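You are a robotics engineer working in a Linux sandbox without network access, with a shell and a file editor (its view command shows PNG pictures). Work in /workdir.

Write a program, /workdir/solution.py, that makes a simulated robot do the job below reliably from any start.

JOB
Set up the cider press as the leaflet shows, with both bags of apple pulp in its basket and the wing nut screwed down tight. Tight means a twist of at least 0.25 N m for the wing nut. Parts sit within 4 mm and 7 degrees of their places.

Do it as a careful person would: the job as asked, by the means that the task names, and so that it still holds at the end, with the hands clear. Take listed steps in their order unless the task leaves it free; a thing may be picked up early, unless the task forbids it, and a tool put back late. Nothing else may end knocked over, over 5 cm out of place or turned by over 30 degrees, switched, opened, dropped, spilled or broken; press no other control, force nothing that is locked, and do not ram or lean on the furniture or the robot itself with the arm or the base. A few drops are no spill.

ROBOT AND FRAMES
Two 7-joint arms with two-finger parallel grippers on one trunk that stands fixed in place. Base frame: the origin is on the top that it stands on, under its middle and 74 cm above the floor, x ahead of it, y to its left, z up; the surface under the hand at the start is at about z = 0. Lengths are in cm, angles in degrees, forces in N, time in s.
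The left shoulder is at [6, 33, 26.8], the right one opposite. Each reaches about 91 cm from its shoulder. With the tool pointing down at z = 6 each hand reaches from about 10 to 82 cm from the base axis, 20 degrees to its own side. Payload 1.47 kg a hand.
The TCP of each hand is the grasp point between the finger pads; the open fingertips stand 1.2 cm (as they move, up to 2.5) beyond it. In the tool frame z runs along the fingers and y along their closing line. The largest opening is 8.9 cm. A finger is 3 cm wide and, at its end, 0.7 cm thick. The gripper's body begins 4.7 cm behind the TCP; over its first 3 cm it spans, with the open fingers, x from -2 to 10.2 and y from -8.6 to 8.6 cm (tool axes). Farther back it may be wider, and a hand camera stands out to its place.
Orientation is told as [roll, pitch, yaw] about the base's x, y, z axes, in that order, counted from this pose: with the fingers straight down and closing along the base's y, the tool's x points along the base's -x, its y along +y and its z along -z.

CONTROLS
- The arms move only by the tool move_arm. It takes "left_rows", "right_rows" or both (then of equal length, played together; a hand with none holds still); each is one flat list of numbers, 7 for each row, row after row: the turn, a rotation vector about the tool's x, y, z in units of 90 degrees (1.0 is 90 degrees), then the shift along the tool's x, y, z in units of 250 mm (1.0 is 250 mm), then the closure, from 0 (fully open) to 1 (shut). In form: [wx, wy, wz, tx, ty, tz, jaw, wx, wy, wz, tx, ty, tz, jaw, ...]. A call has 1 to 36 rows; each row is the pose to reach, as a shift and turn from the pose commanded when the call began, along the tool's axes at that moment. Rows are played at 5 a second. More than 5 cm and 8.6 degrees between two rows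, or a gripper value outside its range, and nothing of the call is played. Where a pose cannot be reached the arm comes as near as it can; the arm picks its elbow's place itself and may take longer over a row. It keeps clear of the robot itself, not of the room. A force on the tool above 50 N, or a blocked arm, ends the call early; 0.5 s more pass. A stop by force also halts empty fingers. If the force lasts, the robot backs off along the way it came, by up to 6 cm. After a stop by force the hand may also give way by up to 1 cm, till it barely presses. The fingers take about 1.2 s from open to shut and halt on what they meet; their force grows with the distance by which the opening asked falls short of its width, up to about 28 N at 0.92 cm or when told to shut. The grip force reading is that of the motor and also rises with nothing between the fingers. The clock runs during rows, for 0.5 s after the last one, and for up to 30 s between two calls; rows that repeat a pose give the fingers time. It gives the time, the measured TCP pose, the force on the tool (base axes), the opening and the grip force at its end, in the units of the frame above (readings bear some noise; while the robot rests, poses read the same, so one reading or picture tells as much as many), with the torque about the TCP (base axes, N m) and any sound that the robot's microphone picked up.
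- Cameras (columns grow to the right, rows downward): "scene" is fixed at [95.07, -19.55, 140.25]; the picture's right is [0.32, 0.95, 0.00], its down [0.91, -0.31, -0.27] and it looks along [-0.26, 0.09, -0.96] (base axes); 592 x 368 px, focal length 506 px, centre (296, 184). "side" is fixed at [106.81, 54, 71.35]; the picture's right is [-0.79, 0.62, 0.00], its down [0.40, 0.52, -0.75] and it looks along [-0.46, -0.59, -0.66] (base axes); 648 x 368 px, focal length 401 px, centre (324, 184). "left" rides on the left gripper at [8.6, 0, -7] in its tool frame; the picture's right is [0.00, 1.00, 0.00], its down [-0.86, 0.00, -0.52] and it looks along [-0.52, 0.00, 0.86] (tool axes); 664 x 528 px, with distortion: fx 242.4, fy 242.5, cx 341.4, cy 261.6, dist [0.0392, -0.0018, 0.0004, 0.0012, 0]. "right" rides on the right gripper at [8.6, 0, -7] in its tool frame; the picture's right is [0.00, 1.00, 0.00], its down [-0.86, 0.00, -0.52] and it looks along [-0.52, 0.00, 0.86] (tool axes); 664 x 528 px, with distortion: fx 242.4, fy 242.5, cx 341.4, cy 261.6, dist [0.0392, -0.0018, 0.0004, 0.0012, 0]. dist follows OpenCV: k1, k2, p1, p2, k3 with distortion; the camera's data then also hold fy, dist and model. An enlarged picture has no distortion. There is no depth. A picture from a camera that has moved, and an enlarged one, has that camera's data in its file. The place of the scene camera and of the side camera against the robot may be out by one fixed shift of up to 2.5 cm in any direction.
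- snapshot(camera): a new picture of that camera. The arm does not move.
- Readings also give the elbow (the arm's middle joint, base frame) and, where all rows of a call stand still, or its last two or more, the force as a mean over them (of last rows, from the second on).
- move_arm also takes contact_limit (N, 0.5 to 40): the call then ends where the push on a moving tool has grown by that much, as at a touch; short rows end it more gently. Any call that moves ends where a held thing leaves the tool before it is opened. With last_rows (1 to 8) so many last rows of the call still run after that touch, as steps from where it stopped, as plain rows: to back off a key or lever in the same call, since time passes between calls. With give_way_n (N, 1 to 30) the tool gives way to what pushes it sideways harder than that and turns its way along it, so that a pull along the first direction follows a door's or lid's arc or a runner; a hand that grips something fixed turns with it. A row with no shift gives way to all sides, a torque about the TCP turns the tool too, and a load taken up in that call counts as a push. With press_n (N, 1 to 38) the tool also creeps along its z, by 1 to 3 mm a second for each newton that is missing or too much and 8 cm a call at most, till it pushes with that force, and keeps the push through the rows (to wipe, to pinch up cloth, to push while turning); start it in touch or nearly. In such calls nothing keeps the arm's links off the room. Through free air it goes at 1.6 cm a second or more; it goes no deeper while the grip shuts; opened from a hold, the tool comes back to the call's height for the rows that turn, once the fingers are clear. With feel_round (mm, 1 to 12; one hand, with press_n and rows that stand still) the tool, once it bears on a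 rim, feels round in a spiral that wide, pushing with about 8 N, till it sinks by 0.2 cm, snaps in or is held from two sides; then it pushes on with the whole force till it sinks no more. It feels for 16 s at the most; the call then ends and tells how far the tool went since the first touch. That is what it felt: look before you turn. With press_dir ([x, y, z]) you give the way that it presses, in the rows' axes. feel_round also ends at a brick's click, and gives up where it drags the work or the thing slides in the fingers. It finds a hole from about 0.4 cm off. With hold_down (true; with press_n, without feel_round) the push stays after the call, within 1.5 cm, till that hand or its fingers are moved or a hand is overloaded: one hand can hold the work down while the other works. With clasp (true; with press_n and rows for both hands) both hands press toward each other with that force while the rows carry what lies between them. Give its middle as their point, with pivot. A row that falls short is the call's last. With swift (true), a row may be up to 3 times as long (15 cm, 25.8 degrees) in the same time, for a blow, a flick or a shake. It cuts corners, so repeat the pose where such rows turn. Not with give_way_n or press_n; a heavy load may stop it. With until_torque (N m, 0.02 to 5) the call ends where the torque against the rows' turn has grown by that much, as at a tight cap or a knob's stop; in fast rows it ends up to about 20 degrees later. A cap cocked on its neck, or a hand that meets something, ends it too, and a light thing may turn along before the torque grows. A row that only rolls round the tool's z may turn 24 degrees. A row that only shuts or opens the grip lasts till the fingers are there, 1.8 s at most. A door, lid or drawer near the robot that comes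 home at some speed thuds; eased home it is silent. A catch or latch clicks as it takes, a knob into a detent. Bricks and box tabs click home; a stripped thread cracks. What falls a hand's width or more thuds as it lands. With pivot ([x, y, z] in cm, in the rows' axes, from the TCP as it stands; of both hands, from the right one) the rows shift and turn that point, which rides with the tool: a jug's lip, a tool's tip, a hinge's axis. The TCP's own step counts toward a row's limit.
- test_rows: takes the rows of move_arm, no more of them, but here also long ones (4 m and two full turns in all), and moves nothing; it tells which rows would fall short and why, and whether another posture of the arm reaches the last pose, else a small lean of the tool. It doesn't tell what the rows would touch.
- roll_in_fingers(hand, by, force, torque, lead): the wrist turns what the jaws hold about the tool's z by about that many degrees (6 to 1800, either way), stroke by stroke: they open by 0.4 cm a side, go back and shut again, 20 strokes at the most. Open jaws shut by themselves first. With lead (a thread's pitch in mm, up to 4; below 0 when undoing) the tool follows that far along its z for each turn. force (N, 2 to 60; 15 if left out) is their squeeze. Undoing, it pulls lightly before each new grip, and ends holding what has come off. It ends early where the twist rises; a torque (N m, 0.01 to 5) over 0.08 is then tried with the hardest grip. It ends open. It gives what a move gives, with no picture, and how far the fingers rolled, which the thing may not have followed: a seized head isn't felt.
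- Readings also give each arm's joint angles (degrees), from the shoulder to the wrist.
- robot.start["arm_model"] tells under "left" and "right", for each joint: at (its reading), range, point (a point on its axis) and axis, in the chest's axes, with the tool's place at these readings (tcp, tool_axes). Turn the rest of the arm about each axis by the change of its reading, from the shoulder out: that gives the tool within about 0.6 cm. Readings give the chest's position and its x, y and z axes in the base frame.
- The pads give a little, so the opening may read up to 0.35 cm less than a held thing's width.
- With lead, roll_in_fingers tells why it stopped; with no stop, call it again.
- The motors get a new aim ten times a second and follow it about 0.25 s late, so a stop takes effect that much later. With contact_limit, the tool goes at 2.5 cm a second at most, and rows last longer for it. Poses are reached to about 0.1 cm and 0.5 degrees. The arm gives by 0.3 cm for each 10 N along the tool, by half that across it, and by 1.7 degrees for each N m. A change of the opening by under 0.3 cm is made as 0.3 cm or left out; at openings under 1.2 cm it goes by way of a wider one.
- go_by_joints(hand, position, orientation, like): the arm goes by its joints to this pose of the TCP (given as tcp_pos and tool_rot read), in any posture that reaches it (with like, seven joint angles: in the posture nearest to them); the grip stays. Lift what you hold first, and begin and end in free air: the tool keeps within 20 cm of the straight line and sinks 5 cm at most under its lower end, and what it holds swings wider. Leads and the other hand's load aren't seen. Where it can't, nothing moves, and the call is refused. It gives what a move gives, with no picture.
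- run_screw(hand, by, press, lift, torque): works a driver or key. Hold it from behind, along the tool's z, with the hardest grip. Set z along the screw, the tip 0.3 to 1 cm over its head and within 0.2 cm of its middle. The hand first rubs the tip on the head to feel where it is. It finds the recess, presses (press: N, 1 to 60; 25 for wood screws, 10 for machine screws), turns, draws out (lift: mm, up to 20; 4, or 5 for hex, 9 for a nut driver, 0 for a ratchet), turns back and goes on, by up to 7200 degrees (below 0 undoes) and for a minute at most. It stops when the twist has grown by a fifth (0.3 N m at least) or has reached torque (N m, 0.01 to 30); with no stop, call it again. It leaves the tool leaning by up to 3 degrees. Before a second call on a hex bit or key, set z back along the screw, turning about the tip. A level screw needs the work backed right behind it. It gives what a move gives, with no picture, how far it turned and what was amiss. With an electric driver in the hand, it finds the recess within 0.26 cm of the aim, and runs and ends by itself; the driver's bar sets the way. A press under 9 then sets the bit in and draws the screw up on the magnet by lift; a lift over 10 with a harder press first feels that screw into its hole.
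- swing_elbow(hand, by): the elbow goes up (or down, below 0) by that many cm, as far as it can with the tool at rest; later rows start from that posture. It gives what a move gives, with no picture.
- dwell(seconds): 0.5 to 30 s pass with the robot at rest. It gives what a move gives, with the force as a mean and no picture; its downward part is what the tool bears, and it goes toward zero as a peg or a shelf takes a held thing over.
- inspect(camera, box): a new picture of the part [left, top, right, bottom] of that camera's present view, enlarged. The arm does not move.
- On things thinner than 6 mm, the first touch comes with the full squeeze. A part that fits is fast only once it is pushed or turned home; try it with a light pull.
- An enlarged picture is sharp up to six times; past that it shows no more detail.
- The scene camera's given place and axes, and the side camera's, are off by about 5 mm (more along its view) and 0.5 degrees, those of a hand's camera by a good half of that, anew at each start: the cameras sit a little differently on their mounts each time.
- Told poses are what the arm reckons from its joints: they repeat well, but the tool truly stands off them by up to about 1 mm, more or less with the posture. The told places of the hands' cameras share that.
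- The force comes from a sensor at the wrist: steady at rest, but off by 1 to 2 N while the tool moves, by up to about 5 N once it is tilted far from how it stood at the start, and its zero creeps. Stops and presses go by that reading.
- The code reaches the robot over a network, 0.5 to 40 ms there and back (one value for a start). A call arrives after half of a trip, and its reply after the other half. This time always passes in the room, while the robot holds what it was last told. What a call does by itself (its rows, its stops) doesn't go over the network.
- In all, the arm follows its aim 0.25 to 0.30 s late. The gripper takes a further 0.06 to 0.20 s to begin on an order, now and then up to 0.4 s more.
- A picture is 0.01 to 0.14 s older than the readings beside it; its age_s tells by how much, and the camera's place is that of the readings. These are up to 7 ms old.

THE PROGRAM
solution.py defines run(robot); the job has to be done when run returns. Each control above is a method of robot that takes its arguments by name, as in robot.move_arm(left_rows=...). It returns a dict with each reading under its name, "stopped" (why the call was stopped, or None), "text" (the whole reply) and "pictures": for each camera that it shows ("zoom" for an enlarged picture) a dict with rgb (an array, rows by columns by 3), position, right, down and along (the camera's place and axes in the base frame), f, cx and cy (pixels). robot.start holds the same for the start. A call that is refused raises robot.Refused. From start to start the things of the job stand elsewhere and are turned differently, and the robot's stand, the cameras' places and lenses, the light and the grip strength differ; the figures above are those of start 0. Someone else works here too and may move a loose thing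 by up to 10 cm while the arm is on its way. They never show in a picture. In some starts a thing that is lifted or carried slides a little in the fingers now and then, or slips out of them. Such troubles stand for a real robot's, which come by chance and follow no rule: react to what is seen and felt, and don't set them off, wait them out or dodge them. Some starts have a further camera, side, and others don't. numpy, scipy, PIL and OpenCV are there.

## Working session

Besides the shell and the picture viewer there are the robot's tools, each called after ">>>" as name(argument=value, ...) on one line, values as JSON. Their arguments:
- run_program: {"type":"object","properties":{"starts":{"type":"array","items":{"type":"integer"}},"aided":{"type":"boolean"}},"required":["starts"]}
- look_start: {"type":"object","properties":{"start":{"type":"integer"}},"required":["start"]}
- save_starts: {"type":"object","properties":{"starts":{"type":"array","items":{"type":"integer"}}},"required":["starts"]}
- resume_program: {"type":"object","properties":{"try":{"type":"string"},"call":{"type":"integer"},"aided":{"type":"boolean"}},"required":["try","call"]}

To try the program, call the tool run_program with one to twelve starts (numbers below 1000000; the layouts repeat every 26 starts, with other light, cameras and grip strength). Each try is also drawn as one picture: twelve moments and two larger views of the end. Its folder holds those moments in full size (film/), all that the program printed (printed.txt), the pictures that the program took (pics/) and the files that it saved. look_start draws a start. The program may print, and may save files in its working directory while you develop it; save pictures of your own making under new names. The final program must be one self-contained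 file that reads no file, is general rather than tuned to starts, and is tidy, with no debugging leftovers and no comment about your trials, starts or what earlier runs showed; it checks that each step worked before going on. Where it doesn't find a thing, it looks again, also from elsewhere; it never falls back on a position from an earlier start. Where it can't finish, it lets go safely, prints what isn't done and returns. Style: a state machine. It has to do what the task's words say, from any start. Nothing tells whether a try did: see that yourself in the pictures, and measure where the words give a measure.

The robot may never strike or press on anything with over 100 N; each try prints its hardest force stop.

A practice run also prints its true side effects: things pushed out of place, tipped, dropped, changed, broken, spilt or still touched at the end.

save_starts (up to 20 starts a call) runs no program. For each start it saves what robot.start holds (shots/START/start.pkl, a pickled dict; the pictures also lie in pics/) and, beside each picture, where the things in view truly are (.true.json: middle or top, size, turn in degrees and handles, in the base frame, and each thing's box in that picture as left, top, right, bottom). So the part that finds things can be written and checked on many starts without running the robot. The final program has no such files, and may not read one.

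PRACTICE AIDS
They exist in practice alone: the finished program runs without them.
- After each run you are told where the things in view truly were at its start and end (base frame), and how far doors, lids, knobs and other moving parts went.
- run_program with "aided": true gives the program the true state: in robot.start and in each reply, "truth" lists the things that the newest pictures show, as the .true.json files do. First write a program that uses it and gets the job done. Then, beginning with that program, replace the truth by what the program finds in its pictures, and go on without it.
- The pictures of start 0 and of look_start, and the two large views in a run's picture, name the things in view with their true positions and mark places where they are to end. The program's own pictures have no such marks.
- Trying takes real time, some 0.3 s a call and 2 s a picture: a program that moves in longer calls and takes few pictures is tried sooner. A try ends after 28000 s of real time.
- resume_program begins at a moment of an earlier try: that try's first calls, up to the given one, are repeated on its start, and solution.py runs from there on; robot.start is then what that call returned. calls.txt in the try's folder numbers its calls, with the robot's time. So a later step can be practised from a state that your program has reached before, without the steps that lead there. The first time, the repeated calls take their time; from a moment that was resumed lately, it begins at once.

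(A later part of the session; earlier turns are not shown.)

```bash
cd /workdir && cat dev/p4.py
```

```text
# ---------------------------------------------------------------- seeing

TONE_AXES = np.array([[0.33, 1.0, -0.4], [0.34, -1.0, -0.4], [0.33, 0.0, 0.8]], np.float32)
TONE_SPREAD = np.array([0.42, 0.11, 0.13])
COLOURS = {"black": (4.05, 0.0, 0.0), "grey": (5.15, 0.02, -0.02), "paper": (5.3, 0.03, -0.08), "brass": (4.8, 0.23, -0.63),
           "burlap": (4.84, 0.16, -0.29), "beech": (4.85, 0.18, -0.31), "oak": (4.86, 0.27, -0.33), "walnut": (4.66, 0.26, -0.23),
           "crimson": (4.52, 0.5, -0.23), "red": (4.68, 0.53, -0.25)}
EDGE_CONTRAST = 0.07


def camera_pose(picture):
    pose = np.eye(4)
    pose[:3] = np.c_[picture["right"], picture["down"], picture["along"], picture["position"]]
    return pose


def sample(image, pixels):
    """The image's values at pixel places, in an array of any shape."""
    places = pixels.astype(np.float32).reshape(len(pixels), -1, 2)
    return cv2.remap(image, places, None, cv2.INTER_LINEAR, borderMode=cv2.BORDER_REPLICATE).reshape(*pixels.shape[:-1], -1)


def blocked(planes, points, eye, shrink):
    """Which of the lines from the points to the eye pass through one of the convex bodies."""
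    normals, offsets = planes[..., :3].reshape(-1, 3), planes[..., 3].ravel() + shrink
    here = (points.astype(np.float32) @ normals.T + offsets).reshape(len(points), *planes.shape[:2])
    there = (eye.astype(np.float32) @ normals.T + offsets).reshape(planes.shape[:2])
    crossing = here / (here - there + 1e-9)
    enter, leave = np.where(here > 0, crossing, 0).max(2), np.where(there > 0, crossing, 1).min(2)
    return ((enter < leave) & ~((here > 0) & (there > 0)).any(2)).any(1)


class View:
    """An undistorted picture and the place of its camera; `screens` are the poses and planes of things in the way."""

    def __init__(self, picture, shift=np.eye(4), mount_error=np.eye(4), screens=()):
        self.told = camera_pose(picture)
        self.pose = shift @ self.told @ mount_error
        self.f, self.centre = picture["f"], np.array([picture["cx"], picture["cy"]]) - 0.5
        self.rgb = cv2.GaussianBlur(picture["rgb"].astype(np.float32), (0, 0), 0.8)
        self.tones = np.log(self.rgb + 25) @ TONE_AXES
        self.size = np.array(self.rgb.shape[1::-1])
        self.screens = list(screens)
        self.maps = {}

    def pixels(self, local):
        """Where points that are given in the camera's frame lie in the picture."""
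        return self.f * local[..., :2] / np.maximum(local[..., 2:], 0.5) + self.centre

    def project(self, points):
        return self.pixels(moved(inverse(self.pose), points))

    def scale(self, point):
        """Pixels to the cm at a point."""
        return self.f / max(3.0, (point - self.pose[:3, 3]) @ self.pose[:3, 2])

    def holds(self, pixels, border=4):
        return ((pixels > border) & (pixels < self.size - 1 - border)).all(-1)

    def shows(self, points, things):
        """Which points lie in the picture with none of the things in front of them."""
        shown = self.holds(self.project(points))
        screens = [(thing.pose, thing.shape.planes, 0.07) for thing in things] + [(*screen, -0.15) for screen in self.screens]
        for pose, planes, shrink in screens:
            if shown.any():
                back = inverse(pose)
                shown[shown] = ~blocked(planes, moved(back, points[shown]), moved(back, self.pose[None, :3, 3])[0], shrink)
        return shown

    def edges(self, thing, others=()):
        """The edges of a thing that show: points and directions in its own frame, and weights."""
        point, direction, one, other, size = thing.shape.edges.transpose(1, 0, 2)
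        sight = unit(moved(inverse(thing.pose), self.pose[None, :3, 3]) - point)
        a, b = (one * sight).sum(1), (other * sight).sum(1)
        outline = (a > 0) != (b > 0)
        crease = (np.minimum(a, b) > 0.05) & ((one * other).sum(1) < 0.7)
        weight = np.where(outline, 1.0, 0.5 * crease) * size[:, 0] * np.linalg.norm(np.cross(direction, sight), axis=1)
        keep = np.flatnonzero(weight > 0.01)
        keep = keep[self.shows(moved(thing.pose, point[keep]), [thing, *others])]
        return point[keep], direction[keep], weight[keep]

    def across(self, pose, points, directions):
        """Pixels of edge points, and the unit vectors along and across the edge there."""
        pixels = self.project(moved(pose, points))
        along = unit(self.project(moved(pose, points + 0.05 * directions)) - pixels)
        return pixels, along, along[..., ::-1] * [1, -1]

    def nearest_edges(self, pixels, along, across, blur):
        """How far across the picture's own edge lies from each of the pixels, and how sure that is, from 0 to 1."""
        step = max(1.0, blur / 3)
        offsets = np.arange(-math.ceil(2.5 * blur / step) - 2, math.ceil(2.5 * blur / step) + 3) * step
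        places = pixels[:, None, None] + offsets[:, None, None] * across[:, None, None] + np.arange(-1, 2)[:, None] * 1.5 * step * along[:, None, None]
        tones = sample(self.tones, places)
        rise = np.linalg.norm((tones[:, 2:] - tones[:, :-2]).mean(2), axis=2)
        drift = np.linalg.norm((tones[:, 2:-2, 2] - tones[:, 2:-2, 0]), axis=2) / 1.5
        before, here, after = rise[:, :-2], rise[:, 1:-1], rise[:, 2:]
        peak = (here >= before) & (here > after) & (drift < 0.6 * here)
        where = offsets[2:-2] + step * 0.5 * (before - after) / np.minimum(before - 2 * here + after, -1e-6)
        where = np.where(peak, where, 0)
        pull = peak * here ** 2 / (here ** 2 + EDGE_CONTRAST ** 2) * np.exp(-0.5 * (where / blur) ** 2)
        best = np.argmax(pull * np.sqrt(here), axis=1)[:, None]
        return np.take_along_axis(where, best, 1)[:, 0], np.take_along_axis(pull, best, 1)[:, 0]

    def edge_maps(self, shrink):
        """For each of eight directions, how clearly an edge runs that way near each pixel of the shrunk picture."""
        if shrink not in self.maps:
            tones = cv2.resize(self.tones, None, fx=1 / shrink, fy=1 / shrink, interpolation=cv2.INTER_AREA)
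            slope = (cv2.Sobel(tones, -1, 1, 0) + 1j * cv2.Sobel(tones, -1, 0, 1)) / 4
            doubled = (slope ** 2).sum(2)
            strength, angle = np.abs(doubled) / (np.abs(doubled) + 2 * EDGE_CONTRAST ** 2), np.angle(doubled)
            maps = [(strength * np.maximum(0, np.cos(angle - k * math.pi / 4)) ** 2).astype(np.float32) for k in range(8)]
            maps = np.array([cv2.GaussianBlur(0.5 * (each + cv2.dilate(each, np.ones((3, 3)))), (0, 0), 0.8) for each in maps])
            self.maps[shrink] = maps - 0.5 * np.roll(maps, 4, axis=0)
        return self.maps[shrink]

    def colour_match(self, thing, shifts=np.zeros((1, 3)), others=()):
        """How well the picture has the thing's colours when the thing is moved by each of the shifts, from 0 to 1."""
        points = moved(thing.pose, np.array([point for _, point in thing.shape.patches]))
        colours = np.array([COLOURS[colour] for colour, _ in thing.shape.patches])
        shown = self.shows(points + [0, 0, 0.1], others) if len(shifts) == 1 else np.ones(len(points), bool)
        if not shown.any():
            return np.full(len(shifts), 0.5)
        pixels = self.project(points[shown] + shifts[:, None])
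        spread = TONE_SPREAD + np.abs(colours[shown]) * [0, 0.12, 0.12]
        match = np.exp(-0.5 * (((sample(self.tones, pixels) - colours[shown]) / spread) ** 2).sum(2))
        return (match * self.holds(pixels)).mean(1)

    def edge_match(self, thing, shifts, step, others=()):
        """How well the picture has the thing's edges when the thing is moved by each of the shifts, which lie `step` apart."""
        points, directions, weights = self.edges(thing, others)
        if len(points) < 5:
            return np.zeros(len(shifts))
        picks = np.searchsorted(np.cumsum(weights), (np.arange(90) + 0.5) / 90 * weights.sum())
        across = self.across(thing.pose, points[picks], directions[picks])[2]
        bins = np.round(np.arctan2(across[:, 1], across[:, 0]) / (math.pi / 8)).astype(int) % 8
        shrink = 1.5 ** max(0, round(math.log(step * self.scale(thing.pose[:3, 3]) / 3, 1.5)))
        maps = self.edge_maps(shrink)
        local = moved(inverse(self.pose) @ thing.pose, points[picks]) + (shifts @ self.pose[:3, :3])[:, None]
        cells = np.clip((self.pixels(local) + 0.5) / shrink, 0, np.array(maps.shape[:0:-1]) - 1).astype(int)
        return maps[bins, cells[..., 1], cells[..., 0]].mean(1)


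def nudge(values):
    """The pose of a shift in cm and a turn in degrees, given as six numbers."""
    pose = frame(*values[:3])
    pose[:3, :3] = Rotation.from_rotvec(values[3:6], degrees=True).as_matrix()
    return pose


def fit(arrange, leeway, blurs, others=()):
    """Least squares fit of model edges to picture edges.

    `arrange(values)` sets the poses of things and views from the values and gives the (view, thing) pairs to compare.
    `leeway` is how far each value is expected to stray from zero, `blurs` how far in cm an edge is sought, step by step.
    Gives the values and the share of the edges that was found.
    """
    leeway = np.array(leeway, float)
    values, free = np.zeros(len(leeway)), np.flatnonzero(leeway)
    for count, blur in enumerate(blurs):
        pairs = arrange(values)
        if count % 3 == 0:
            edges = [view.edges(thing, [t for t in {*others, *(t for v, t in pairs if v is view)} if t is not thing]) for view, thing in pairs]
        rows = []
        for (view, thing), (points, directions, weights) in zip(pairs, edges):
            if len(points):
                scale = view.scale(moved(thing.pose, points).mean(0))
                pixels, along, across = view.across(thing.pose, points, directions)
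                offset, sure = view.nearest_edges(pixels, along, across, max(1.0, blur * scale))
                rows.append((view, thing, points, pixels, across / scale, offset / scale, weights * sure, weights))
        if not rows:
            return values, 0.0
        slopes = []
        for k in free:
            arrange(values + 0.01 * np.eye(len(values))[k])
            slopes.append(np.concatenate([((view.project(moved(thing.pose, points)) - pixels) * across).sum(1) / 0.01
                                          for view, thing, points, pixels, across, *_ in rows]))
        offset, trust, weights = (np.concatenate([row[k] for row in rows]) for k in (5, 6, 7))
        slopes, prior = np.array(slopes), max(blur, 0.12) ** 2 / leeway[free] ** 2
        values[free] += np.linalg.solve((slopes * trust) @ slopes.T + np.diag(prior), (slopes * trust) @ offset - prior * values[free])
    arrange(values)
    return values, trust.sum() / weights.sum()


BLURS = (0.5, 0.4, 0.3, 0.2, 0.15, 0.1, 0.08, 0.08, 0.08)


def fit_thing(views, thing, leeway, others=(), blurs=BLURS):
    """Moves a thing to where the views show it; tells how well it matches."""
    start = thing.pose

    def arrange(values):
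        thing.pose = start @ nudge(values)
        return [(view, thing) for view in views]

    return fit(arrange, leeway, blurs, others)[1]


def stitch(pictures, whole, zoom):
    """One picture, `zoom` times the size of `whole`, from enlarged pictures of its parts."""
    joined = {**whole, **{key: whole[key] * zoom for key in ("f", "cx", "cy")}}
    joined["rgb"] = cv2.resize(whole["rgb"], None, fx=zoom, fy=zoom, interpolation=cv2.INTER_CUBIC)
    size = joined["rgb"].shape[1::-1]
    for picture in pictures:
        k = joined["f"] / picture["f"]
        warp = np.array([[k, 0, joined["cx"] - 0.5 - k * (picture["cx"] - 0.5)], [0, k, joined["cy"] - 0.5 - k * (picture["cy"] - 0.5)]])
        inside = cv2.warpAffine(np.ones(picture["rgb"].shape[:2], np.float32), warp, size) > 0.999
        patch = cv2.warpAffine(picture["rgb"], warp, size)[inside]
        exposure = np.median((joined["rgb"][inside] + 1.0) / (patch + 1.0), axis=0)
        joined["rgb"][inside] = np.minimum(patch * exposure, 255)
    return joined


def mosaic(robot, camera):
    """A sharp picture of all that a camera sees."""
    height, width = robot.start["pictures"][camera]["rgb"].shape[:2]
    boxes = [[0, 0, width, height]] + [[max(0, width * i // 3 - 2), max(0, height * j // 3 - 2), min(width, width * (i + 1) // 3 + 2),
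                                        min(height, height * (j + 1) // 3 + 2)] for i in range(3) for j in range(3)]
    whole, *pictures = (robot.inspect(camera=camera, box=box)["pictures"]["zoom"] for box in boxes)
    return stitch(pictures, whole, 3)


def grid(reach, step, axes=((1, 0, 0), (0, 1, 0))):
    """Shifts up to `reach` either way along two axes."""
    steps = np.arange(-round(reach / step), round(reach / step) + 1) * step
    return np.stack(np.meshgrid(steps, steps), -1).reshape(-1, 2) @ np.array(axes, float)


def likely_poses(views, name, poses, shifts, step, others=(), count=1):
    """The best of all the poses, each tried at every shift; no two of them are nearly the same."""
    rated = []
    for pose in poses:
        trial = Thing(name, pose)
        colour = views[0].colour_match(trial, shifts)
        worth = np.flatnonzero(colour > (0.2 if len(shifts) > 1000 else -1))
        if len(worth):
            scores = sum(view.edge_match(trial, shifts[worth], step, others) for view in views) * (0.5 + colour[worth])
            rated += [(scores[k], frame(*shifts[worth[k]]) @ pose) for k in np.argsort(-scores)[:6 * count - 5]]
    best = []
    for _, pose in sorted(rated, key=lambda entry: -entry[0]):
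        if all(np.linalg.norm((pose - other)[:3, 3]) > 3 * step or pose[:3, 0] @ other[:3, 0] < 0.9 for other in best):
            best.append(pose)
            if len(best) == count:
                break
    return best


def close_in(view, thing, step, others=()):
    """Moves a standing thing to where the view shows it, from within about `step`; tells how well it matches."""
    yaws = np.array([0, -1, 1, -2, 2]) * 5 * step if thing.shape.symmetry < ANY_TURN else [0]
    for pose in likely_poses([view], thing.name, [thing.pose @ frame(yaw=yaw) for yaw in yaws], grid(step, step / 3), step / 3, others):
        thing.pose = pose
    edges = fit_thing([view], thing, (1, 1, 0, 0, 0, 5 * (len(yaws) > 1)), others, step * np.array([0.5, 0.4, 0.3, 0.25, 0.2, 0.2]))
    return edges * (0.6 + 0.4 * min(1.0, view.colour_match(thing, others=others)[0] / 0.6))


def search(view, name, centres, reach, z, others=(), count=8):
    """Every place within `reach` of the centres where a standing thing may be, as (match, thing), the best first."""
    step = SHAPES[name].search_step
    poses = [frame(x, y, z, yaw) for x, y in centres if view.holds(view.project(np.array([[x, y, z]])), -150).all()
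             for yaw in SHAPES[name].yaws]
    things = [Thing(name, pose) for pose in likely_poses([view], name, poses, grid(reach, step), step, others, count)]
    return sorted(((close_in(view, thing, step, others), thing) for thing in things), key=lambda entry: -entry[0])


def locate(views, thing, reach, others, leeway, turn=10):
    """Moves a thing to where close views show it, from within `reach` and `turn`; tells how well it matches."""
    yaws = range(-turn, turn + 1, 5) if thing.shape.symmetry < ANY_TURN else [0]
    trials = [Thing(thing.name, pose) for yaw in yaws
              for pose in likely_poses(views, thing.name, [thing.pose @ frame(yaw=yaw)], grid(reach, 0.25), 0.25, others)]
    edges, thing.pose = max(((fit_thing(views, trial, leeway, others, BLURS[2:]), trial.pose) for trial in trials),
                            key=lambda result: result[0], default=(0.0, thing.pose))
    return edges * (0.6 + 0.4 * min(1.0, views[0].colour_match(thing, others=others)[0] / 0.5))


def locate_in_jaws(views, thing, tool, others):
    """Moves a held thing to where the views show it. It may have slid and turned between the pads, but less is likelier."""
    expected, pads = thing.pose, tool @ frame(z=1.5)
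    turned = [pads @ nudge([0, 0, 0, 0, turn, 0]) @ inverse(pads) @ expected for turn in np.arange(-10, 11, 2)]
    shifts = grid(2.0, 0.2, pads[:3, [0, 2]].T)
    shifts = shifts[(shifts[:, 2] < 0.7) & (np.hypot(*shifts[:, :2].T) < 1.5)]
    results = []
    for slid, start in enumerate([expected, expected] + likely_poses(views, thing.name, turned, shifts, 0.12, others, 3)):
        def arrange(values):
            thing.pose = pads @ nudge(values) @ inverse(pads) @ start
            return [(view, thing) for view in views]

        match = fit(arrange, (0.3, 0.1, 0.3, 0.5, 2.5, 1.5) if slid else (0.15, 0.1, 0.08, 0.3, 0.8, 1), BLURS[3:], others)[1]
        gap, turn = apart(thing.pose @ inverse(expected) @ pads, pads)
        results.append((match - 0.02 * (slid > 0) - 0.02 * gap - 0.005 * turn, match, thing.pose))
    _, match, thing.pose = max(results, key=lambda result: result[0])
    return match


def line_up(view, thing, others):
    """Shifts the camera of a view so that it shows a thing where that is known to be."""
    start = view.pose

    def arrange(values):
        view.pose = frame(*values) @ start
        return [(view, thing)]

    fit(arrange, (0.15, 0.15, 0.15), BLURS[2:], others)


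def overlap(thing, others):
    """Whether a thing would stand where one of the others does."""
    points = moved(thing.pose, np.array([point for _, point in thing.shape.patches])) * [1, 1, 0]
    heights = Relief([body for other in others for body in other.bodies()]).headroom(points[:, None], 0.2)
    return (heights < 0).mean() > 0.3


def spout_turn(views, pose):
    """By how much the pan's pose has to be turned for the spout to lie where the views show it."""
    def match(yaw):
        spout, rim = Thing("pan spout", pose @ frame(yaw=yaw)), [Thing("pan rim", pose)]
        return sum(view.edge_match(spout, np.zeros((1, 3)), 0.25, rim)[0] + 0.3 * view.colour_match(spout, others=rim)[0] for view in views)

    return max(np.arange(-180, 180, 2.5), key=match)


def calibrate_camera(views, pan, others):
    """From one hand's views of the pan: the match, the pan's pose and the error in the told place of that hand's camera."""
    rows, places = [np.eye(5)[2:] * 0.2], [np.zeros(3)]
    for view in views:
        rim = Thing("pan rim", pan)
        if locate([view], rim, 3.5, others, (0.3, 0.3, 0.3, 0, 0, 0)) > 0.4:
            rows.append(np.c_[np.eye(3, 2), -view.pose[:3, :3]])
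            places.append(rim.pose[:3, 3])
    solution = np.linalg.lstsq(np.concatenate(rows), np.concatenate(places), rcond=None)[0]
    thing, start, error = Thing("pan", pan), frame(*solution[:2]), frame(*solution[2:])

    def arrange(values):
        thing.pose = start @ frame(*values[:2], 0, values[2])
        for view in views:
            view.pose = view.told @ error @ nudge(values[3:])
        return [(view, thing) for view in views]

    arrange(np.zeros(9))
    start = start @ frame(yaw=spout_turn(views, start))
    values, match = fit(arrange, [0.3, 0.3, 3] + [0.3] * 6, (0.2, 0.15, 0.15, 0.12, 0.1, 0.1, 0.08, 0.08, 0.08), others)
    return match, thing.pose, error @ nudge(values[3:])
```

```bash
cd /workdir && cat dev/p5.py dev/dbg.py dev/truth.py dev/resume.py dev/score.py dev/t_plan.py dev/t35.py
```

```text
# ---------------------------------------------------------------- how each part is held and where it goes

@dataclass
class Kind:
    seats: list          # x, y, z and yaw of its places in the press frame
    grips: list          # (cost, tool pose in the part's frame)
    width: float         # between the pads
    spread: float        # opening to go down over it
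    release: float       # opening to let go of it
    aside: float = 0.0   # how far outward it is kept on the way down
    near: float = 1.5    # height over its place at which it is lined up with it
    drop: float = 0.0    # height over its place from which it has to be let go
    slack: float = 0.35  # how much higher it may be let go, if it is felt to land there
    bias: tuple = (0, 0)  # how far outward, and toward the gripped end, it is let go
    thumb: float = 0.0   # how far outward of its grip it is then pressed home
    stand: float = 0.0   # height at which it stands in a holder
    allow: tuple = (0.33, 5.0)  # by how much it may be seen out of place and turned


def grips(x, y, low, heading, tilts, width, depth, cost=0.0):
    """Tool poses that put a point `depth` behind the fingertips over x, y, with the pads' lowest corner at `low`."""
    found, tip = [], finger_reach(width)
    for tilt in tilts:
        pose = tool_frame([x, y, low], heading, tilt)
        pose[:2, 3] -= (tip - depth) * pose[:2, 2]
        pose[2, 3] += tip * abs(pose[2, 2]) + 1.5 * abs(pose[2, 0])
        found.append((cost + abs(tilt - tilts[0]) / 8, pose))
    return found


HOVER = 1.0     # extra height at which a carried part arrives, in case it has slid down
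UPRIGHT = (0, -10, 10, -20, 20, -30, 30)
KINDS = {
    "drain plate": Kind([(0, 0, 4.5, 0)], grips(0.24, 0, 0.7, 0, (37, 42), 2.6, 1.2), 2.5, 4.6, 3.6),
    "basket half": Kind([(0, 0, 4.5, 0), (0, 0, 4.5, 180)], [g for s in (1, -1) for g in grips(6.3, 0, 6.1, 90 * s, (-22, 22), 1.2, 2.0)],
                        1.2, 3.2, 2.3, aside=1.0, near=3.0),
    "staple": Kind([(0, 8, 11.3, 0), (0, -8, 11.3, 0)], grips(0, 0, 2.8, 0, UPRIGHT + (-40, 40, -50, 50), 0.8, 0.7),
                   0.8, 2.4, 1.8, near=3.0, drop=0.6, stand=0.6, allow=(0.4, 3.0)),
    "bag": Kind([(0, 0, 5.1, 0), (0, 0, 5.1, 180)],
                [g for s in (1, -1) for g in grips(2.85, 3.3 * s, 5.9, 90 * s, (3, 12, 20), 4.9, 0.7)
                 + grips(2.85, 3.3 * s, 5.9, -90 * s, (-10, -18), 4.9, 0.7, cost=1.5)],
                4.9, 7.0, 7.5, aside=-0.1, near=4.2, drop=3.7, bias=(0.33, -0.3), thumb=-1.2, allow=(0.23, 4.0)),
    "half-moon plate": Kind([(0, 0, 12.1, 0), (0, 0, 12.1, 180)],
                            [g for s in (1, -1) for g in grips(3, 2.1 * s, 1.7, 90 * s, (25, 35, 20), 1.5, 0.8)
                             + grips(3, -2.1 * s, 1.7, 90 * s, (-30, -38, -22), 1.5, 0.8)], 1.55, 3.2, 2.2, near=3.2, slack=1.4),
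    "block": Kind([(0, 2.4, 14.9, 0), (0, -2.4, 14.9, 0)],
                  grips(2.8, 0, 1.0, 0, (0, 10, 20), 2.6, 0.8) + grips(-2.8, 0, 1.0, 0, (-12, -20, -30), 2.6, 0.8), 2.6, 4.2, 3.2, aside=0.6),
    "thrust plate": Kind([(0, 0, 17.5, 0)], grips(0, 0, 0.75, 0, UPRIGHT, 2.9, 0.7), 3.0, 4.8, 3.9),
    "washer": Kind([(0, 0, 19.5, 0)], grips(0, 0, -0.35, 0, UPRIGHT[:5], 3.4, 0.55), 3.4, 5.2, 4.4, stand=1.2),
    "wing nut": Kind([(0, 0, 21.0, 0)], grips(0, 0, 1.9, 0, UPRIGHT, 3.2, 0.7), 3.2, 5.0, 4.2),
}
DRAG_OPENING, DRAG_FORCE = 4.6, 15.0
DRAG_POSES = grips(2.1, 0, 6.9, 0, (16, 12, 22), DRAG_OPENING, 0) + grips(2.1, 0, 6.9, 180, (-20, -26), DRAG_OPENING, 0)


@dataclass
class Plan:
    cost: float
    part: Thing
    hand: Hand
    grip: np.ndarray     # the tool in the part's frame
    seat: tuple
    place: np.ndarray    # the part in the press frame


def guess_parts(view, name, others):
    """Where a wide view may show parts of a kind, as (match, part)."""
    stand = KINDS[name].stand
    guesses = [(match * (0.75 if stand else 1), part) for match, part in search(view, name, TABLE, 12, TRAY_FLOOR, others, 10)]
    for match, both in search(view, name + " with holder", TABLE, 12, stand, others, 10) if stand else ():
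        guesses.append((match, Thing(name, both.pose, holder=Thing(name + " holder", both.pose))))
    return guesses


def entry_height(name):
    """Height over its place from which a part comes straight down."""
    return 4.5 if name == "staple" else SPINDLE_TOP + 1.0 - KINDS[name].seats[0][2]


def make_plan(part, seat, pan, hands, relief):
    """The easiest way to take a part and bring it to a seat, with either hand; None if there is none."""
    kind, symmetry = KINDS[part.name], part.shape.symmetry
    turns = np.array([frame(yaw=360 * k / symmetry) for k in range(symmetry)])
    places = np.array([frame(*seat) @ frame(yaw=yaw) for yaw in np.arange(0, 360, 360 / (ANY_TURN if part.name == "wing nut" else symmetry))])
    options = []
    for cost, grip in kind.grips:
        takes = part.pose @ turns @ grip
        puts = pan.pose @ raised(places, kind.drop) @ grip
        above = raised(puts, entry_height(part.name) + HOVER + 0.7 - kind.drop)
        take_room = relief.crowding(takes, kind.spread)
        put_room = np.minimum(relief.crowding(puts, kind.release), relief.crowding(raised(puts, kind.slack - 0.2), kind.release) + 6)
        for hand in hands:
            take = take_room + np.maximum(hand.strain(takes, relief), hand.strain(raised(takes, 7), relief))
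            put = put_room + np.maximum(hand.strain(puts, relief), hand.strain(above, relief))
            way = np.linalg.norm(takes[0, :2, 3] - hand.chain.shoulder[:2]) / 25
            for i in np.argsort(take)[:3]:
                for j in np.argsort(put)[:3]:
                    swing = abs(wrap(heading_of(takes[i]) - heading_of(puts[j]))) / 180
                    plan = Plan(cost + take[i] + put[j] + way + swing, part, hand, turns[i] @ grip, seat, places[j] @ inverse(turns[i]))
                    options.append((plan, raised(takes[i], 4), above[j]))
    for plan, take, over in sorted(options, key=lambda option: option[0].cost)[:40]:
        outline = np.r_[gripper_skin(kind.width), moved(inverse(plan.grip), part.shape.corners)]
        if np.isfinite(plan.cost) and plan.hand.flight(take, over, relief, outline):
            return plan
    return None


def best_plan(plans):
    """The easiest of the plans, counting in what it leaves for the second part of a pair."""
    def cost(plan):
        return 1.2 * plan.cost + min((other.cost for other in plans if other.part is not plan.part and other.seat != plan.seat), default=20)

    return min(plans, key=cost, default=None)


# ---- dev only: logging against the practice aid
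import pickle, time
np.set_printoptions(suppress=True, precision=2, linewidth=200)
DBG = dict(truth=[], log=[], time=0, job=None, calls=0, out=open("dbg.txt", "w"))
def out(*a): print(*a, file=DBG["out"], flush=True)
class Spy:
    def __init__(self, robot): self._r = robot; self.start = robot.start; self.Refused = robot.Refused
    def __getattr__(self, name):
        f = getattr(self._r, name)
        def call(**k):
            r = f(**k); DBG["time"] = r.get("time_s", DBG["time"]); DBG["calls"] += 1
            if name == "inspect":
                if DBG.get("last") != "inspect": DBG["truth"] = []
                DBG["truth"] = list({(t["name"], tuple(t["centre"])): t for t in DBG["truth"] + r.get("truth", [])}.values())
            DBG["last"] = name
            if r.get("stopped") and ("contact_limit" not in k or "left the tool" in r["stopped"]) and name != "roll_in_fingers": out("      !", name, r["stopped"][:90])
            for key in r:
                if "sound" in key and r[key]: out("      sound", r[key])
            return r
        return call
def say(*a): out("     ", *a)
def trace(job, state):
    DBG["job"] = job
    out("[%.0f s, call %d, cpu %.0f] %s" % (DBG["time"], DBG["calls"], time.process_time(), state.__name__))
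def show_plan(job):
    p = job.plan; take = p.part.pose @ p.grip
    out("   PLAN", p.part.name, p.hand.side, "cost %.1f" % p.cost, "at", p.part.pose[:3, 3], "h %.0f t %.0f" % (heading_of(take), tilt_of(take)), "put h %.0f" % heading_of(job.pan.pose @ p.place @ p.grip), p.seat, "side", np.sign(p.grip[1, 3]))
def rel(a, b, sym):
    d = inverse(a) @ b
    return "%5.2f %5.2f %5.2f y%5.1f t%4.1f" % (*d[:3, 3], 0 if sym == ANY_TURN else wrap(yaw_of(d) * sym) / sym, lean_of(d))
def true_of(name, pose):
    c = [t for t in true_things(DBG["truth"]) if t.name == name]
    return min(c, key=lambda t: np.linalg.norm(t.corners().mean(0) - Thing(name, pose).corners().mean(0))) if c else None
def true_off(name, place):
    job = DBG["job"]; t, pan = true_of(name, place), true_of("pan", job.pan.pose)
    return "" if not (t and pan) else "TRUE " + rel(pan.pose @ inverse(job.pan.pose) @ place, t.pose, t.shape.symmetry)[:-6] + " tilt %d" % t.tilt
def peek(tag, hand):
    job = DBG["job"]
    if job.plan.part.name == "bag":
        DBG["last"] = None; hand.look(job.pan.corners(), 1.0); out("    %-7s bag" % tag, true_off("bag", job.pan.pose @ job.plan.place), "side", np.sign(job.plan.grip[1, 3]))
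def final(job):
    hand = job.plan.hand; job.fly(hand, hand.viewpoint(job.pan.pose[:3, 3], job.relief())); nut = job.seated[-1]; job.seated.remove(nut)
    note("final", job.both_views(hand, nut), nut, 0, job.things()); job.seated.append(nut)
def note(tag, views, thing, match, others=(), before=None):
    name = thing.name.replace(" with holder", "").replace(" rim", ""); sym = ANY_TURN if name == "washer" else thing.shape.symmetry
    line = "    %-7s %-15s m %.2f" % (tag, thing.name[:15], match)
    if before is not None: line += " | moved " + rel(before, thing.pose, sym)
    t = true_of(name, thing.pose)
    if t:
        line += " | err " + rel(t.pose, thing.pose, sym)[:-6] + " tilt %d/%.0f" % (t.tilt, lean_of(thing.pose))
        if tag in ("verify", "half"): line += " | " + true_off(name, before)
    out(line)
    if tag != "half":
        DBG["log"].append(dict(tag=tag, time=DBG["time"], name=thing.name, after=thing.pose, before=before, match=match, others=[(o.name, o.pose) for o in others], truth=DBG["truth"],
            views=[dict(cam={**v.picture, "rgb": cv2.imencode(".jpg", v.picture["rgb"], [1, 95])[1]}, pose=v.pose, screens=v.screens) for v in views]))
_init = View.__init__
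def _keep(self, picture, *a): _init(self, picture, *a); self.picture = picture
View.__init__ = _keep
_run = run
def run(robot):
    try: _run(Spy(robot))
    finally: pickle.dump(DBG["log"], open("log.pkl", "wb"))


# ---- dev only: poses from the practice aid
TRUE_NAMES={"press pan":("pan",-90,0.51),"drain plate":("drain plate",0,0),"basket half":("basket half",90,3.55),"lock staple":("staple",-90,0),
 "apple pulp bag":("bag",90,2.95),"half-moon plate":("half-moon plate",90,2.95),"press block":("block",-90,0),"thrust plate":("thrust plate",0,0),
 "brass washer":("washer",-90,0),"wing nut":("wing nut",0,0),"press leaflet":("leaflet",-90,0)}
def true_things(truth):
    out=[]
    for t in truth:
        if t["name"] not in TRUE_NAMES: continue
        n,dy,off=TRUE_NAMES[t["name"]]
        z=0 if n in("pan","leaflet") else t["centre"][2]-t["size"][2]/2
        th=Thing(n,frame(*t["centre"][:2],z,t["yaw"]+dy)@frame(-off)); th.tilt=t["tilt"]; out.append(th)
    return out
def with_holders(ts):
    return ts+[Thing(t.name+" holder",t.pose.copy()) for t in ts if t.name in("staple","washer") and t.pose[2,3]<3]
def start_truth(i):
    import json,pickle
    s=pickle.load(open(f'/workdir/shots/{i}/start.pkl','rb')); seen={}
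    for c in s['pictures']:
        for t in json.load(open(f'/workdir/shots/{i}/pics/000_{c}.true.json'))['things']: seen[(t['name'],tuple(t['centre']))]=t
    return s,true_things(seen.values())

def patch_start(robot):
    st=dict(robot.start); pics={}
    r=robot.dwell(seconds=0.5); st.update({k:v for k,v in r.items() if k not in("pictures",)})
    for c in ("scene","left","right"): pics[c]=robot.snapshot(camera=c)["pictures"][c]
    st["pictures"]=pics
    spy=Spy(robot); spy.start=st; return spy
exec(open('/workdir/dev/lib.py').read())
SEATS={n:[frame(*s) for s in k.seats] for n,k in KINDS.items()}; SEATS["wing nut"]=[frame(0,0,19.9)]
def score(ts):
    pan=[t for t in ts if t.name=="pan"][0]; rows=[]
    for t in ts:
        if t.name not in SEATS: continue
        best=None
        for s in SEATS[t.name]:
            P=pan.pose@s; off={"basket half":3.55,"bag":2.95,"half-moon plate":2.95}.get(t.name,0)
            r=rel(P@frame(off),t.pose@frame(off),ANY_TURN if t.name in("wing nut","washer") else t.shape.symmetry)
            d=np.linalg.norm(r[:3])
            if best is None or d<best[0]: best=(d,r)
        rows.append((t.name,best[0],best[1][3],t.tilt,best[1]))
    return rows
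if __name__=="__main__":
  for d in sorted(glob.glob(f'/workdir/runs/{sys.argv[1]}_start*')):
    try: L=pickle.load(open(d+'/log.pkl','rb'))
    except Exception: print(d,'no log'); continue
    F=[e for e in L if e['tag']=='final']
    if not F: print(d[-8:],'unfinished'); continue
    ts=true_things(F[-1]['truth']); rows=score(ts)
    print(d[-8:],len(rows),' '.join(f"{n[:3]} {g:.2f}/{y:.0f}"+("!" if g>0.4 or abs(y)>7 or tl>7 else "") for n,g,y,tl,r in sorted(rows,key=lambda r:list(KINDS).index(r[0]))))
exec(open('/workdir/dev/lib.py').read())
import types
for i in map(int,sys.argv[1:]):
    s,ts=start_truth(i); ts=with_holders(ts); robot=types.SimpleNamespace(start=s); hands=[Hand(robot,"left"),Hand(robot,"right")]
    pan=[t for t in ts if t.name=="pan"][0]; t0=time.time(); line=[]
    if not any(t.name=="leaflet" for t in ts): ts.append(Thing("leaflet",pan.pose@frame(-32,0)))
    R=Relief([b for t in ts for b in t.bodies()])
    for h in hands: h.watch(pan.pose[:3,3]+[0,0,18]); line.append("rest t%.0f %.1f"%(tilt_of(h.rest),h.strain(h.rest[None],R)[0]))
    for name,kind in KINDS.items():
        for _ in kind.seats:
            seats=[x for x in kind.seats if not any(t.name==name and t.seat==x for t in ts)]
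            plans=[make_plan(part,seat,pan,hands,Relief([b for t in ts if t is not part for b in t.bodies()])) for part in ts if part.name==name and part.seat is None for seat in seats]
            plan=best_plan([p for p in plans if p])
            if plan is None:
                line.append("!!"+name); part=[t for t in ts if t.name==name and t.seat is None]
                if part: part[0].pose=pan.pose@frame(*seats[0]); part[0].seat=seats[0]
                continue
            h=plan.hand; R=Relief([b for t in ts for b in t.bodies()]); take=raised(plan.part.pose@plan.grip,7); ok=h.flight(h.rest,take,R,gripper_skin(kind.spread)) is not None
            line.append("%s %s%.1f%s"%(name[:3],h.side[0],plan.cost,"" if ok else "(NOFLY)")); plan.part.pose=pan.pose@plan.place; plan.part.seat=plan.seat
    print(i,"%.0fs"%(time.time()-t0)," | ".join(line))
exec(open('/workdir/dev/lib.py').read())
import types
L=logs('030_start63'); leaf=[e for e in L if e['tag']=='leaflet'][0]['thing']; print(leaf.pose[:3,3],yaw_of(leaf.pose))
s,ts=start_truth(11); robot=types.SimpleNamespace(start=s); h=Hand(robot,"right")
R=Relief(leaf.bodies()); R0=Relief([])
print(h.chain.points, h.chain.range.T)
for part in [t for t in ts if t.name=='staple']:
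    print(part.pose[:3,3],yaw_of(part.pose))
    for t in (-10,-20,-30,-40,-50,-60):
      for turn in (0,180):
        g=grips(0,0,2.8,turn,(t if turn==0 else -t,),0.8,0.7)[0][1]
        for P in (part.pose@g,part.pose@frame(yaw=180)@g):
            q,err=h.chain.solve(P[None]); 
            if err[0]>0.1: continue
            pts=h.chain.forward(q)[2][0]
            up=pts[1]+np.linspace(0,1,21)[:,None]*(pts[3]-pts[1])
            lo=leaf.corners(); ridge=moved(leaf.pose,np.array([[-5.3,y,26.4] for y in np.linspace(-21,21,85)]))
            print(' h%4.0f t%3.0f'%(heading_of(P),tilt_of(P)),q[0].round(),'elbow',pts[3].round(),'ridge gap %.1f'%np.linalg.norm(up[:,None]-ridge,axis=2).min(),h.strain(P[None],R),h.strain(P[None],R0))
```

```bash
cd /workdir && sed -n 1,280p dev/p6.py
```

```text
# ---------------------------------------------------------------- the job

CALIBRATION_VIEWS = ((-110, 0, 31, 0), (-55, -15, 30, 0), (0, 0, 33, 10), (0, 0, 33, -10), (55, -15, 30, 0), (110, 0, 31, 0))
PROBES = np.array([(0, 0), *arc(0.17, steps=4)[:-1], *arc(0.33, 30, 390, 6)[:-1]])
STANDING = (0.5, 0.5, 0.3, 2, 2, 4)
SEATED = (0.3, 0.3, 0, 0, 0, 4)
NUT_TORQUE, NUT_PITCH_MM, NUT_SEAT = 0.4, 2.0, 19.9
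MOST_SETBACKS, MOST_CORRECTIONS = 20, 4


class Job:
    """The state machine. Each state is a method that returns the next state; a Trouble leads to `recover`."""

    def __init__(self, robot):
        self.robot = robot
        self.hands = [Hand(robot, "left"), Hand(robot, "right")]
        self.pan = self.leaflet = self.plan = None
        self.loose, self.seated, self.holders = [], [], []
        self.held = None                    # the carried part in the tool frame
        self.probe = np.zeros(2)            # by how much its way down was felt to lie to the side
        self.scene_shift = np.eye(4)
        self.pan_seen_afar = self.tight = False
        self.corrections, self.searches = defaultdict(int), defaultdict(int)
        self.setbacks = 0

    def run(self):
        state = self.prepare
        while state:
            trace(self, state)  #dbg
            try:
                state = state()
            except (Trouble, self.robot.Refused) as trouble:
                print(f"Setback in '{state.__name__}': {trouble}.")
                say("SETBACK", state.__name__, trouble)  #dbg
                self.setbacks += 1
                state = self.recover if self.setbacks <= MOST_SETBACKS else self.withdraw if self.setbacks < MOST_SETBACKS + 3 else self.report

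    # ---- what is known of the table

    def things(self, *but):
        return [thing for thing in (self.pan, self.leaflet, *self.seated, *self.loose) if thing and thing not in but]

    def relief(self, *but):
        return Relief([body for thing in self.things(*but) + self.holders for body in thing.bodies()])

    def free_seats(self, name):
        return [seat for seat in KINDS[name].seats if not any((part.name, part.plan.seat) == (name, seat) for part in self.seated)]

    def missing(self, name):
        return len(self.free_seats(name)) - sum(part.name == name for part in self.loose)

    def basket(self):
        return [part for part in self.seated if part.name == "basket half"]

    def move_press(self, pose):
        for part in self.seated:
            part.pose = pose @ inverse(self.pan.pose) @ part.pose
        self.pan.pose = pose

    # ---- moving and looking

    def fly(self, hand, goal):
        """Bring one hand to a pose while the other keeps out of the way."""
        relief = self.relief()
        self.other(hand).park(relief)
        hand.fly(goal, relief, None if self.held is None else moved(self.held, self.plan.part.shape.corners))

    def other(self, hand):
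        return self.hands[hand is self.hands[0]]

    def lookouts(self):
        """Wide views of the table, each from another place."""
        for hand in self.hands:
            hand.park(self.relief())
        yield View(mosaic(self.robot, "scene"), self.scene_shift)
        for radius, bearing, tilt in ((34, 8, 0), (46, -35, -15), (46, 20, -15), (50, -10, -25)):
            for hand in self.hands:
                self.fly(hand, hand.polar(radius, bearing, 44, tilt))
                yield hand.view(mosaic(self.robot, hand.side))

    def sight(self, hand, part, reach):
        """Look for a loose part near where it is thought to be; True if it is there."""
        sought = Thing(part.name + " with holder" * bool(part.holder), part.pose)
        leeway = np.multiply(STANDING, (1, 1, 0.3, 0, 0, 1) if part.holder else 1)
        view = hand.look(sought.corners(), reach + 1)
        match = locate([view], sought, reach, self.things(part), leeway)
        note("sight", [view], sought, match, self.things(part), part.pose)  #dbg
        if match < 0.5:
            return False
        part.pose = sought.pose if lean_of(sought.pose) > 2.5 else upright(sought.pose)
        if part.holder:
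            part.holder.pose = part.pose
        return True

    def look_down_on(self, thing):
        """Bring the camera of the nearest hand over a thing, unless it already has a good view; gives that hand."""
        hand = min(self.hands, key=lambda hand: np.linalg.norm(hand.chain.shoulder - thing.pose[:3, 3]))
        if not hand.overlooks(thing.corners()):
            self.fly(hand, hand.viewpoint(thing.corners().mean(0), self.relief()))
        return hand

    def check_press(self, hand, *parts):
        """Update the places of the pan and the basket from where the hand is, or else from the side; gives the view that showed them."""
        for eye, reach in ((hand, 0.25), (self.other(hand), 2.0)):
            view, pan = eye.look(self.pan.corners(), reach + 0.8), Thing("pan", self.pan.pose)
            view.screens += [hand.screen()] * (eye is not hand)
            match = locate([view], pan, reach, [*self.seated, *parts], (0.2, 0.2, 0, 0, 0, 1), 0)
            note("press", [view], pan, match, [*self.seated, *parts], self.pan.pose)  #dbg
            if match > 0.45:
                self.move_press(pan.pose)
                for half in self.basket():
                    match = fit_thing([view], half, (0.1, 0.1, 0, 0, 0, 1), [*self.things(half), *parts], BLURS[3:])
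                    note("half", [view], half, match, [*self.things(half), *parts], self.pan.pose @ half.plan.place)  #dbg
                return view
        raise Trouble("the press is not where it was")

    def misfit(self, part):
        """How far a seated part is out of place or turned, as a share of what is allowed."""
        place, allow = self.pan.pose @ part.plan.place, KINDS[part.name].allow
        points = np.array([[0, 0, 0], (part.shape.corners.min(0) + part.shape.corners.max(0)) / 2])
        gap = np.linalg.norm(moved(part.pose, points) - moved(place, points), axis=1).max()
        return max(gap / allow[0], apart(part.pose, place)[1] / allow[1] * (part.shape.symmetry < ANY_TURN))

    def both_views(self, hand, part):
        """Views of a part at or over the press: from the hand that is there, and from the side by the resting hand."""
        aside = self.other(hand).look(np.r_[self.pan.corners(), part.corners()], 1.5)
        aside.screens.append(hand.screen())
        before = aside.pose  #dbg
        line_up(aside, self.pan, [*self.seated, part])
        say("line up", (aside.pose - before)[:3, 3])  #dbg
        return [hand.look(part.corners(), 1.5), aside]

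    # ---- carrying

    def load(self):
        return Thing(self.plan.part.name, self.plan.hand.pose @ self.held)

    def holding(self):
        return self.held is not None and abs(self.plan.hand.opening - KINDS[self.plan.part.name].width) < 0.5

    def check_load(self):
        """See how the carried part sits between the fingers; True if that is as it was."""
        hand, load = self.plan.hand, self.load()
        if not self.holding():
            raise Trouble(f"the {load.name} has slipped out")
        views = self.both_views(hand, load)
        match = locate_in_jaws(views, load, hand.pose, self.things())
        note("load", views, load, match, self.things(), hand.pose @ self.held)  #dbg
        if match < 0.35:
            raise Trouble(f"the {load.name} cannot be made out between the fingers")
        gap, turn = apart(load.pose, self.load().pose)
        self.held = inverse(hand.pose) @ load.pose
        return gap < 0.4 and turn < 2.5

    def target(self, height, outward=0.0, along=0.0):
        """The tool pose that holds the carried part level, at a height over its place."""
        plan = self.plan
        x, y, _, yaw = plan.seat
        axes = (self.pan.pose @ frame(yaw=math.degrees(math.atan2(y, x)) if y else yaw))[:2, :2]
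        shift = axes @ ([outward, along * np.sign(plan.grip[1, 3])] + self.probe)
        place = self.pan.pose @ plan.place
        if plan.part.name == "staple":
            place[:, 3] = np.mean([half.pose @ inverse(half.plan.place) @ plan.place[:, 3] for half in self.basket()], axis=0)
        if plan.part.shape.symmetry == ANY_TURN:
            place = place @ frame(yaw=yaw_of(plan.grip @ self.held))
        return frame(*shift, height) @ place @ inverse(self.held)

    def height_left(self):
        """How high the carried part is over its place."""
        return self.load().pose[2, 3] - self.plan.seat[2]

    def lower(self, height, enough, outward=0.0, along=0.0, pace=0.25):
        """Lower the carried part to a height over its place; where it lands higher than `enough`, try again a little to the side."""
        hand = self.plan.hand
        for self.probe in self.probe + PROBES:
            hand.settle(self.target(self.height_left(), outward, along))
            touched = hand.feel(self.target(height, outward, along), 4.0, pace)
            if not self.holding():
                raise Trouble(f"the {self.plan.part.name} has slipped out")
            say("lower %.1f" % height, self.probe, touched, "left %.2f" % self.height_left(), hand.force)  #dbg
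            if not touched or self.height_left() < enough:
                return
            self.check_load()
            if self.height_left() < enough:
                return
            hand.follow([raised(hand.pose, 0.6)], 0.5)
        raise Trouble(f"the {self.plan.part.name} does not go down to its place")

    # ---- states

    def prepare(self):
        for hand in self.hands:
            hand.closure = 0.0
            hand.follow([raised(hand.pose, max(0, 38 - hand.pose[2, 3]))])
            hand.unfold(hand.rest)
        return self.find_press

    def find_press(self):
        """Find the pan, and the leaflet, which the arms have to keep clear of."""
        found = None
        for count, view in enumerate(self.lookouts()):
            for match, leaflet in search(view, "leaflet", TABLE[2:4] + TABLE[8:10], 14, 0)[:1] if not self.leaflet else ():
                note("leaflet", [view], leaflet, match)  #dbg
                self.leaflet = leaflet if match > 0.5 else None
            for match, rim in search(view, "pan rim", TABLE, 12, 0)[:1] if not found else ():
                note("pan", [view], rim, match)  #dbg
                found, self.pan_seen_afar = (rim if match > (0.3 if self.seated else 0.4) else None), count == 0
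            if found and (self.leaflet or count >= 2):
                break
        if not found:
            print("The press pan is not to be seen.")
            return self.withdraw
        self.pan = self.pan or Thing("pan", found.pose)
        self.move_press(frame(*found.pose[:3, 3], yaw_of(self.pan.pose)))
        return self.calibrate

    def calibrate(self):
        """Look at the pan from many sides, to learn both where it stands and how each arm and its camera truly sit."""
        middle, results = self.pan.pose[:3, 3].copy(), {}
        for hand in self.hands:
            hand.watch(middle + [0, 0, 18])
            hand.correct(np.eye(4), np.eye(4))
        for hand in self.hands:
            views = []
            for aim in CALIBRATION_VIEWS:
                goal = hand.aimed(middle, *aim)
                if hand.flight(hand.pose, goal, self.relief(), hand.outline()):
                    self.fly(hand, goal)
                    views.append(hand.look(self.pan.corners(), 2.5))
            if views:
                match, pose, error = calibrate_camera(views, self.pan.pose, self.seated)
                note("cal", views, Thing("pan", pose), match)  #dbg
                if match > 0.5:
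                    results[hand] = pose, error
        poses = [pose for pose, _ in results.values()]
        if not poses or not np.all(np.less(apart(poses[0], poses[-1]), (1.2, 4))):
            self.pan = self.pan if self.seated else None
            raise Trouble("the views of the pan do not agree")
        self.move_press(between(poses[0], poses[-1], 0.5))
        for hand, (pose, error) in results.items():
            hand.correct(frame(*(self.pan.pose - pose)[:3, 3]), error)
        if self.pan_seen_afar:
            self.scene_shift = frame(*self.pan.pose[:3, 3] - middle) @ self.scene_shift
        return self.find_parts

    def find_parts(self):
        """Find every part that is still to go on, and confirm each from close by."""
        lookouts = self.lookouts()
        while any(map(self.missing, KINDS)):
            view = next(lookouts, None)
            if view is None:
                print("Not to be seen:", ", ".join(filter(self.missing, KINDS)))
                break
            guesses = [guess for name in KINDS if self.missing(name) for guess in guess_parts(view, name, self.things())]
            guesses = [part for match, part in sorted(guesses, key=lambda guess: -guess[0]) if match > 0.4]
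            while True:
                picked = []
                for part in guesses:
                    if self.missing(part.name) and not overlap(part, self.things()):
                        picked.append(part)
                        self.loose.append(part)
                if not picked:
                    break
                for part in sorted(picked, key=lambda part: -part.pose[1, 3]):
                    guesses.remove(part)
                    self.confirm(part)
        return self.choose

    def confirm(self, part):
        try:
            there = self.sight(self.look_down_on(part), part, 2.0) and not overlap(part, self.things(part))
        except OutOfReach:
            there = False
        if not there:
            self.loose.remove(part)
        elif part.holder and part.holder not in self.holders:
            self.holders.append(part.holder)
```

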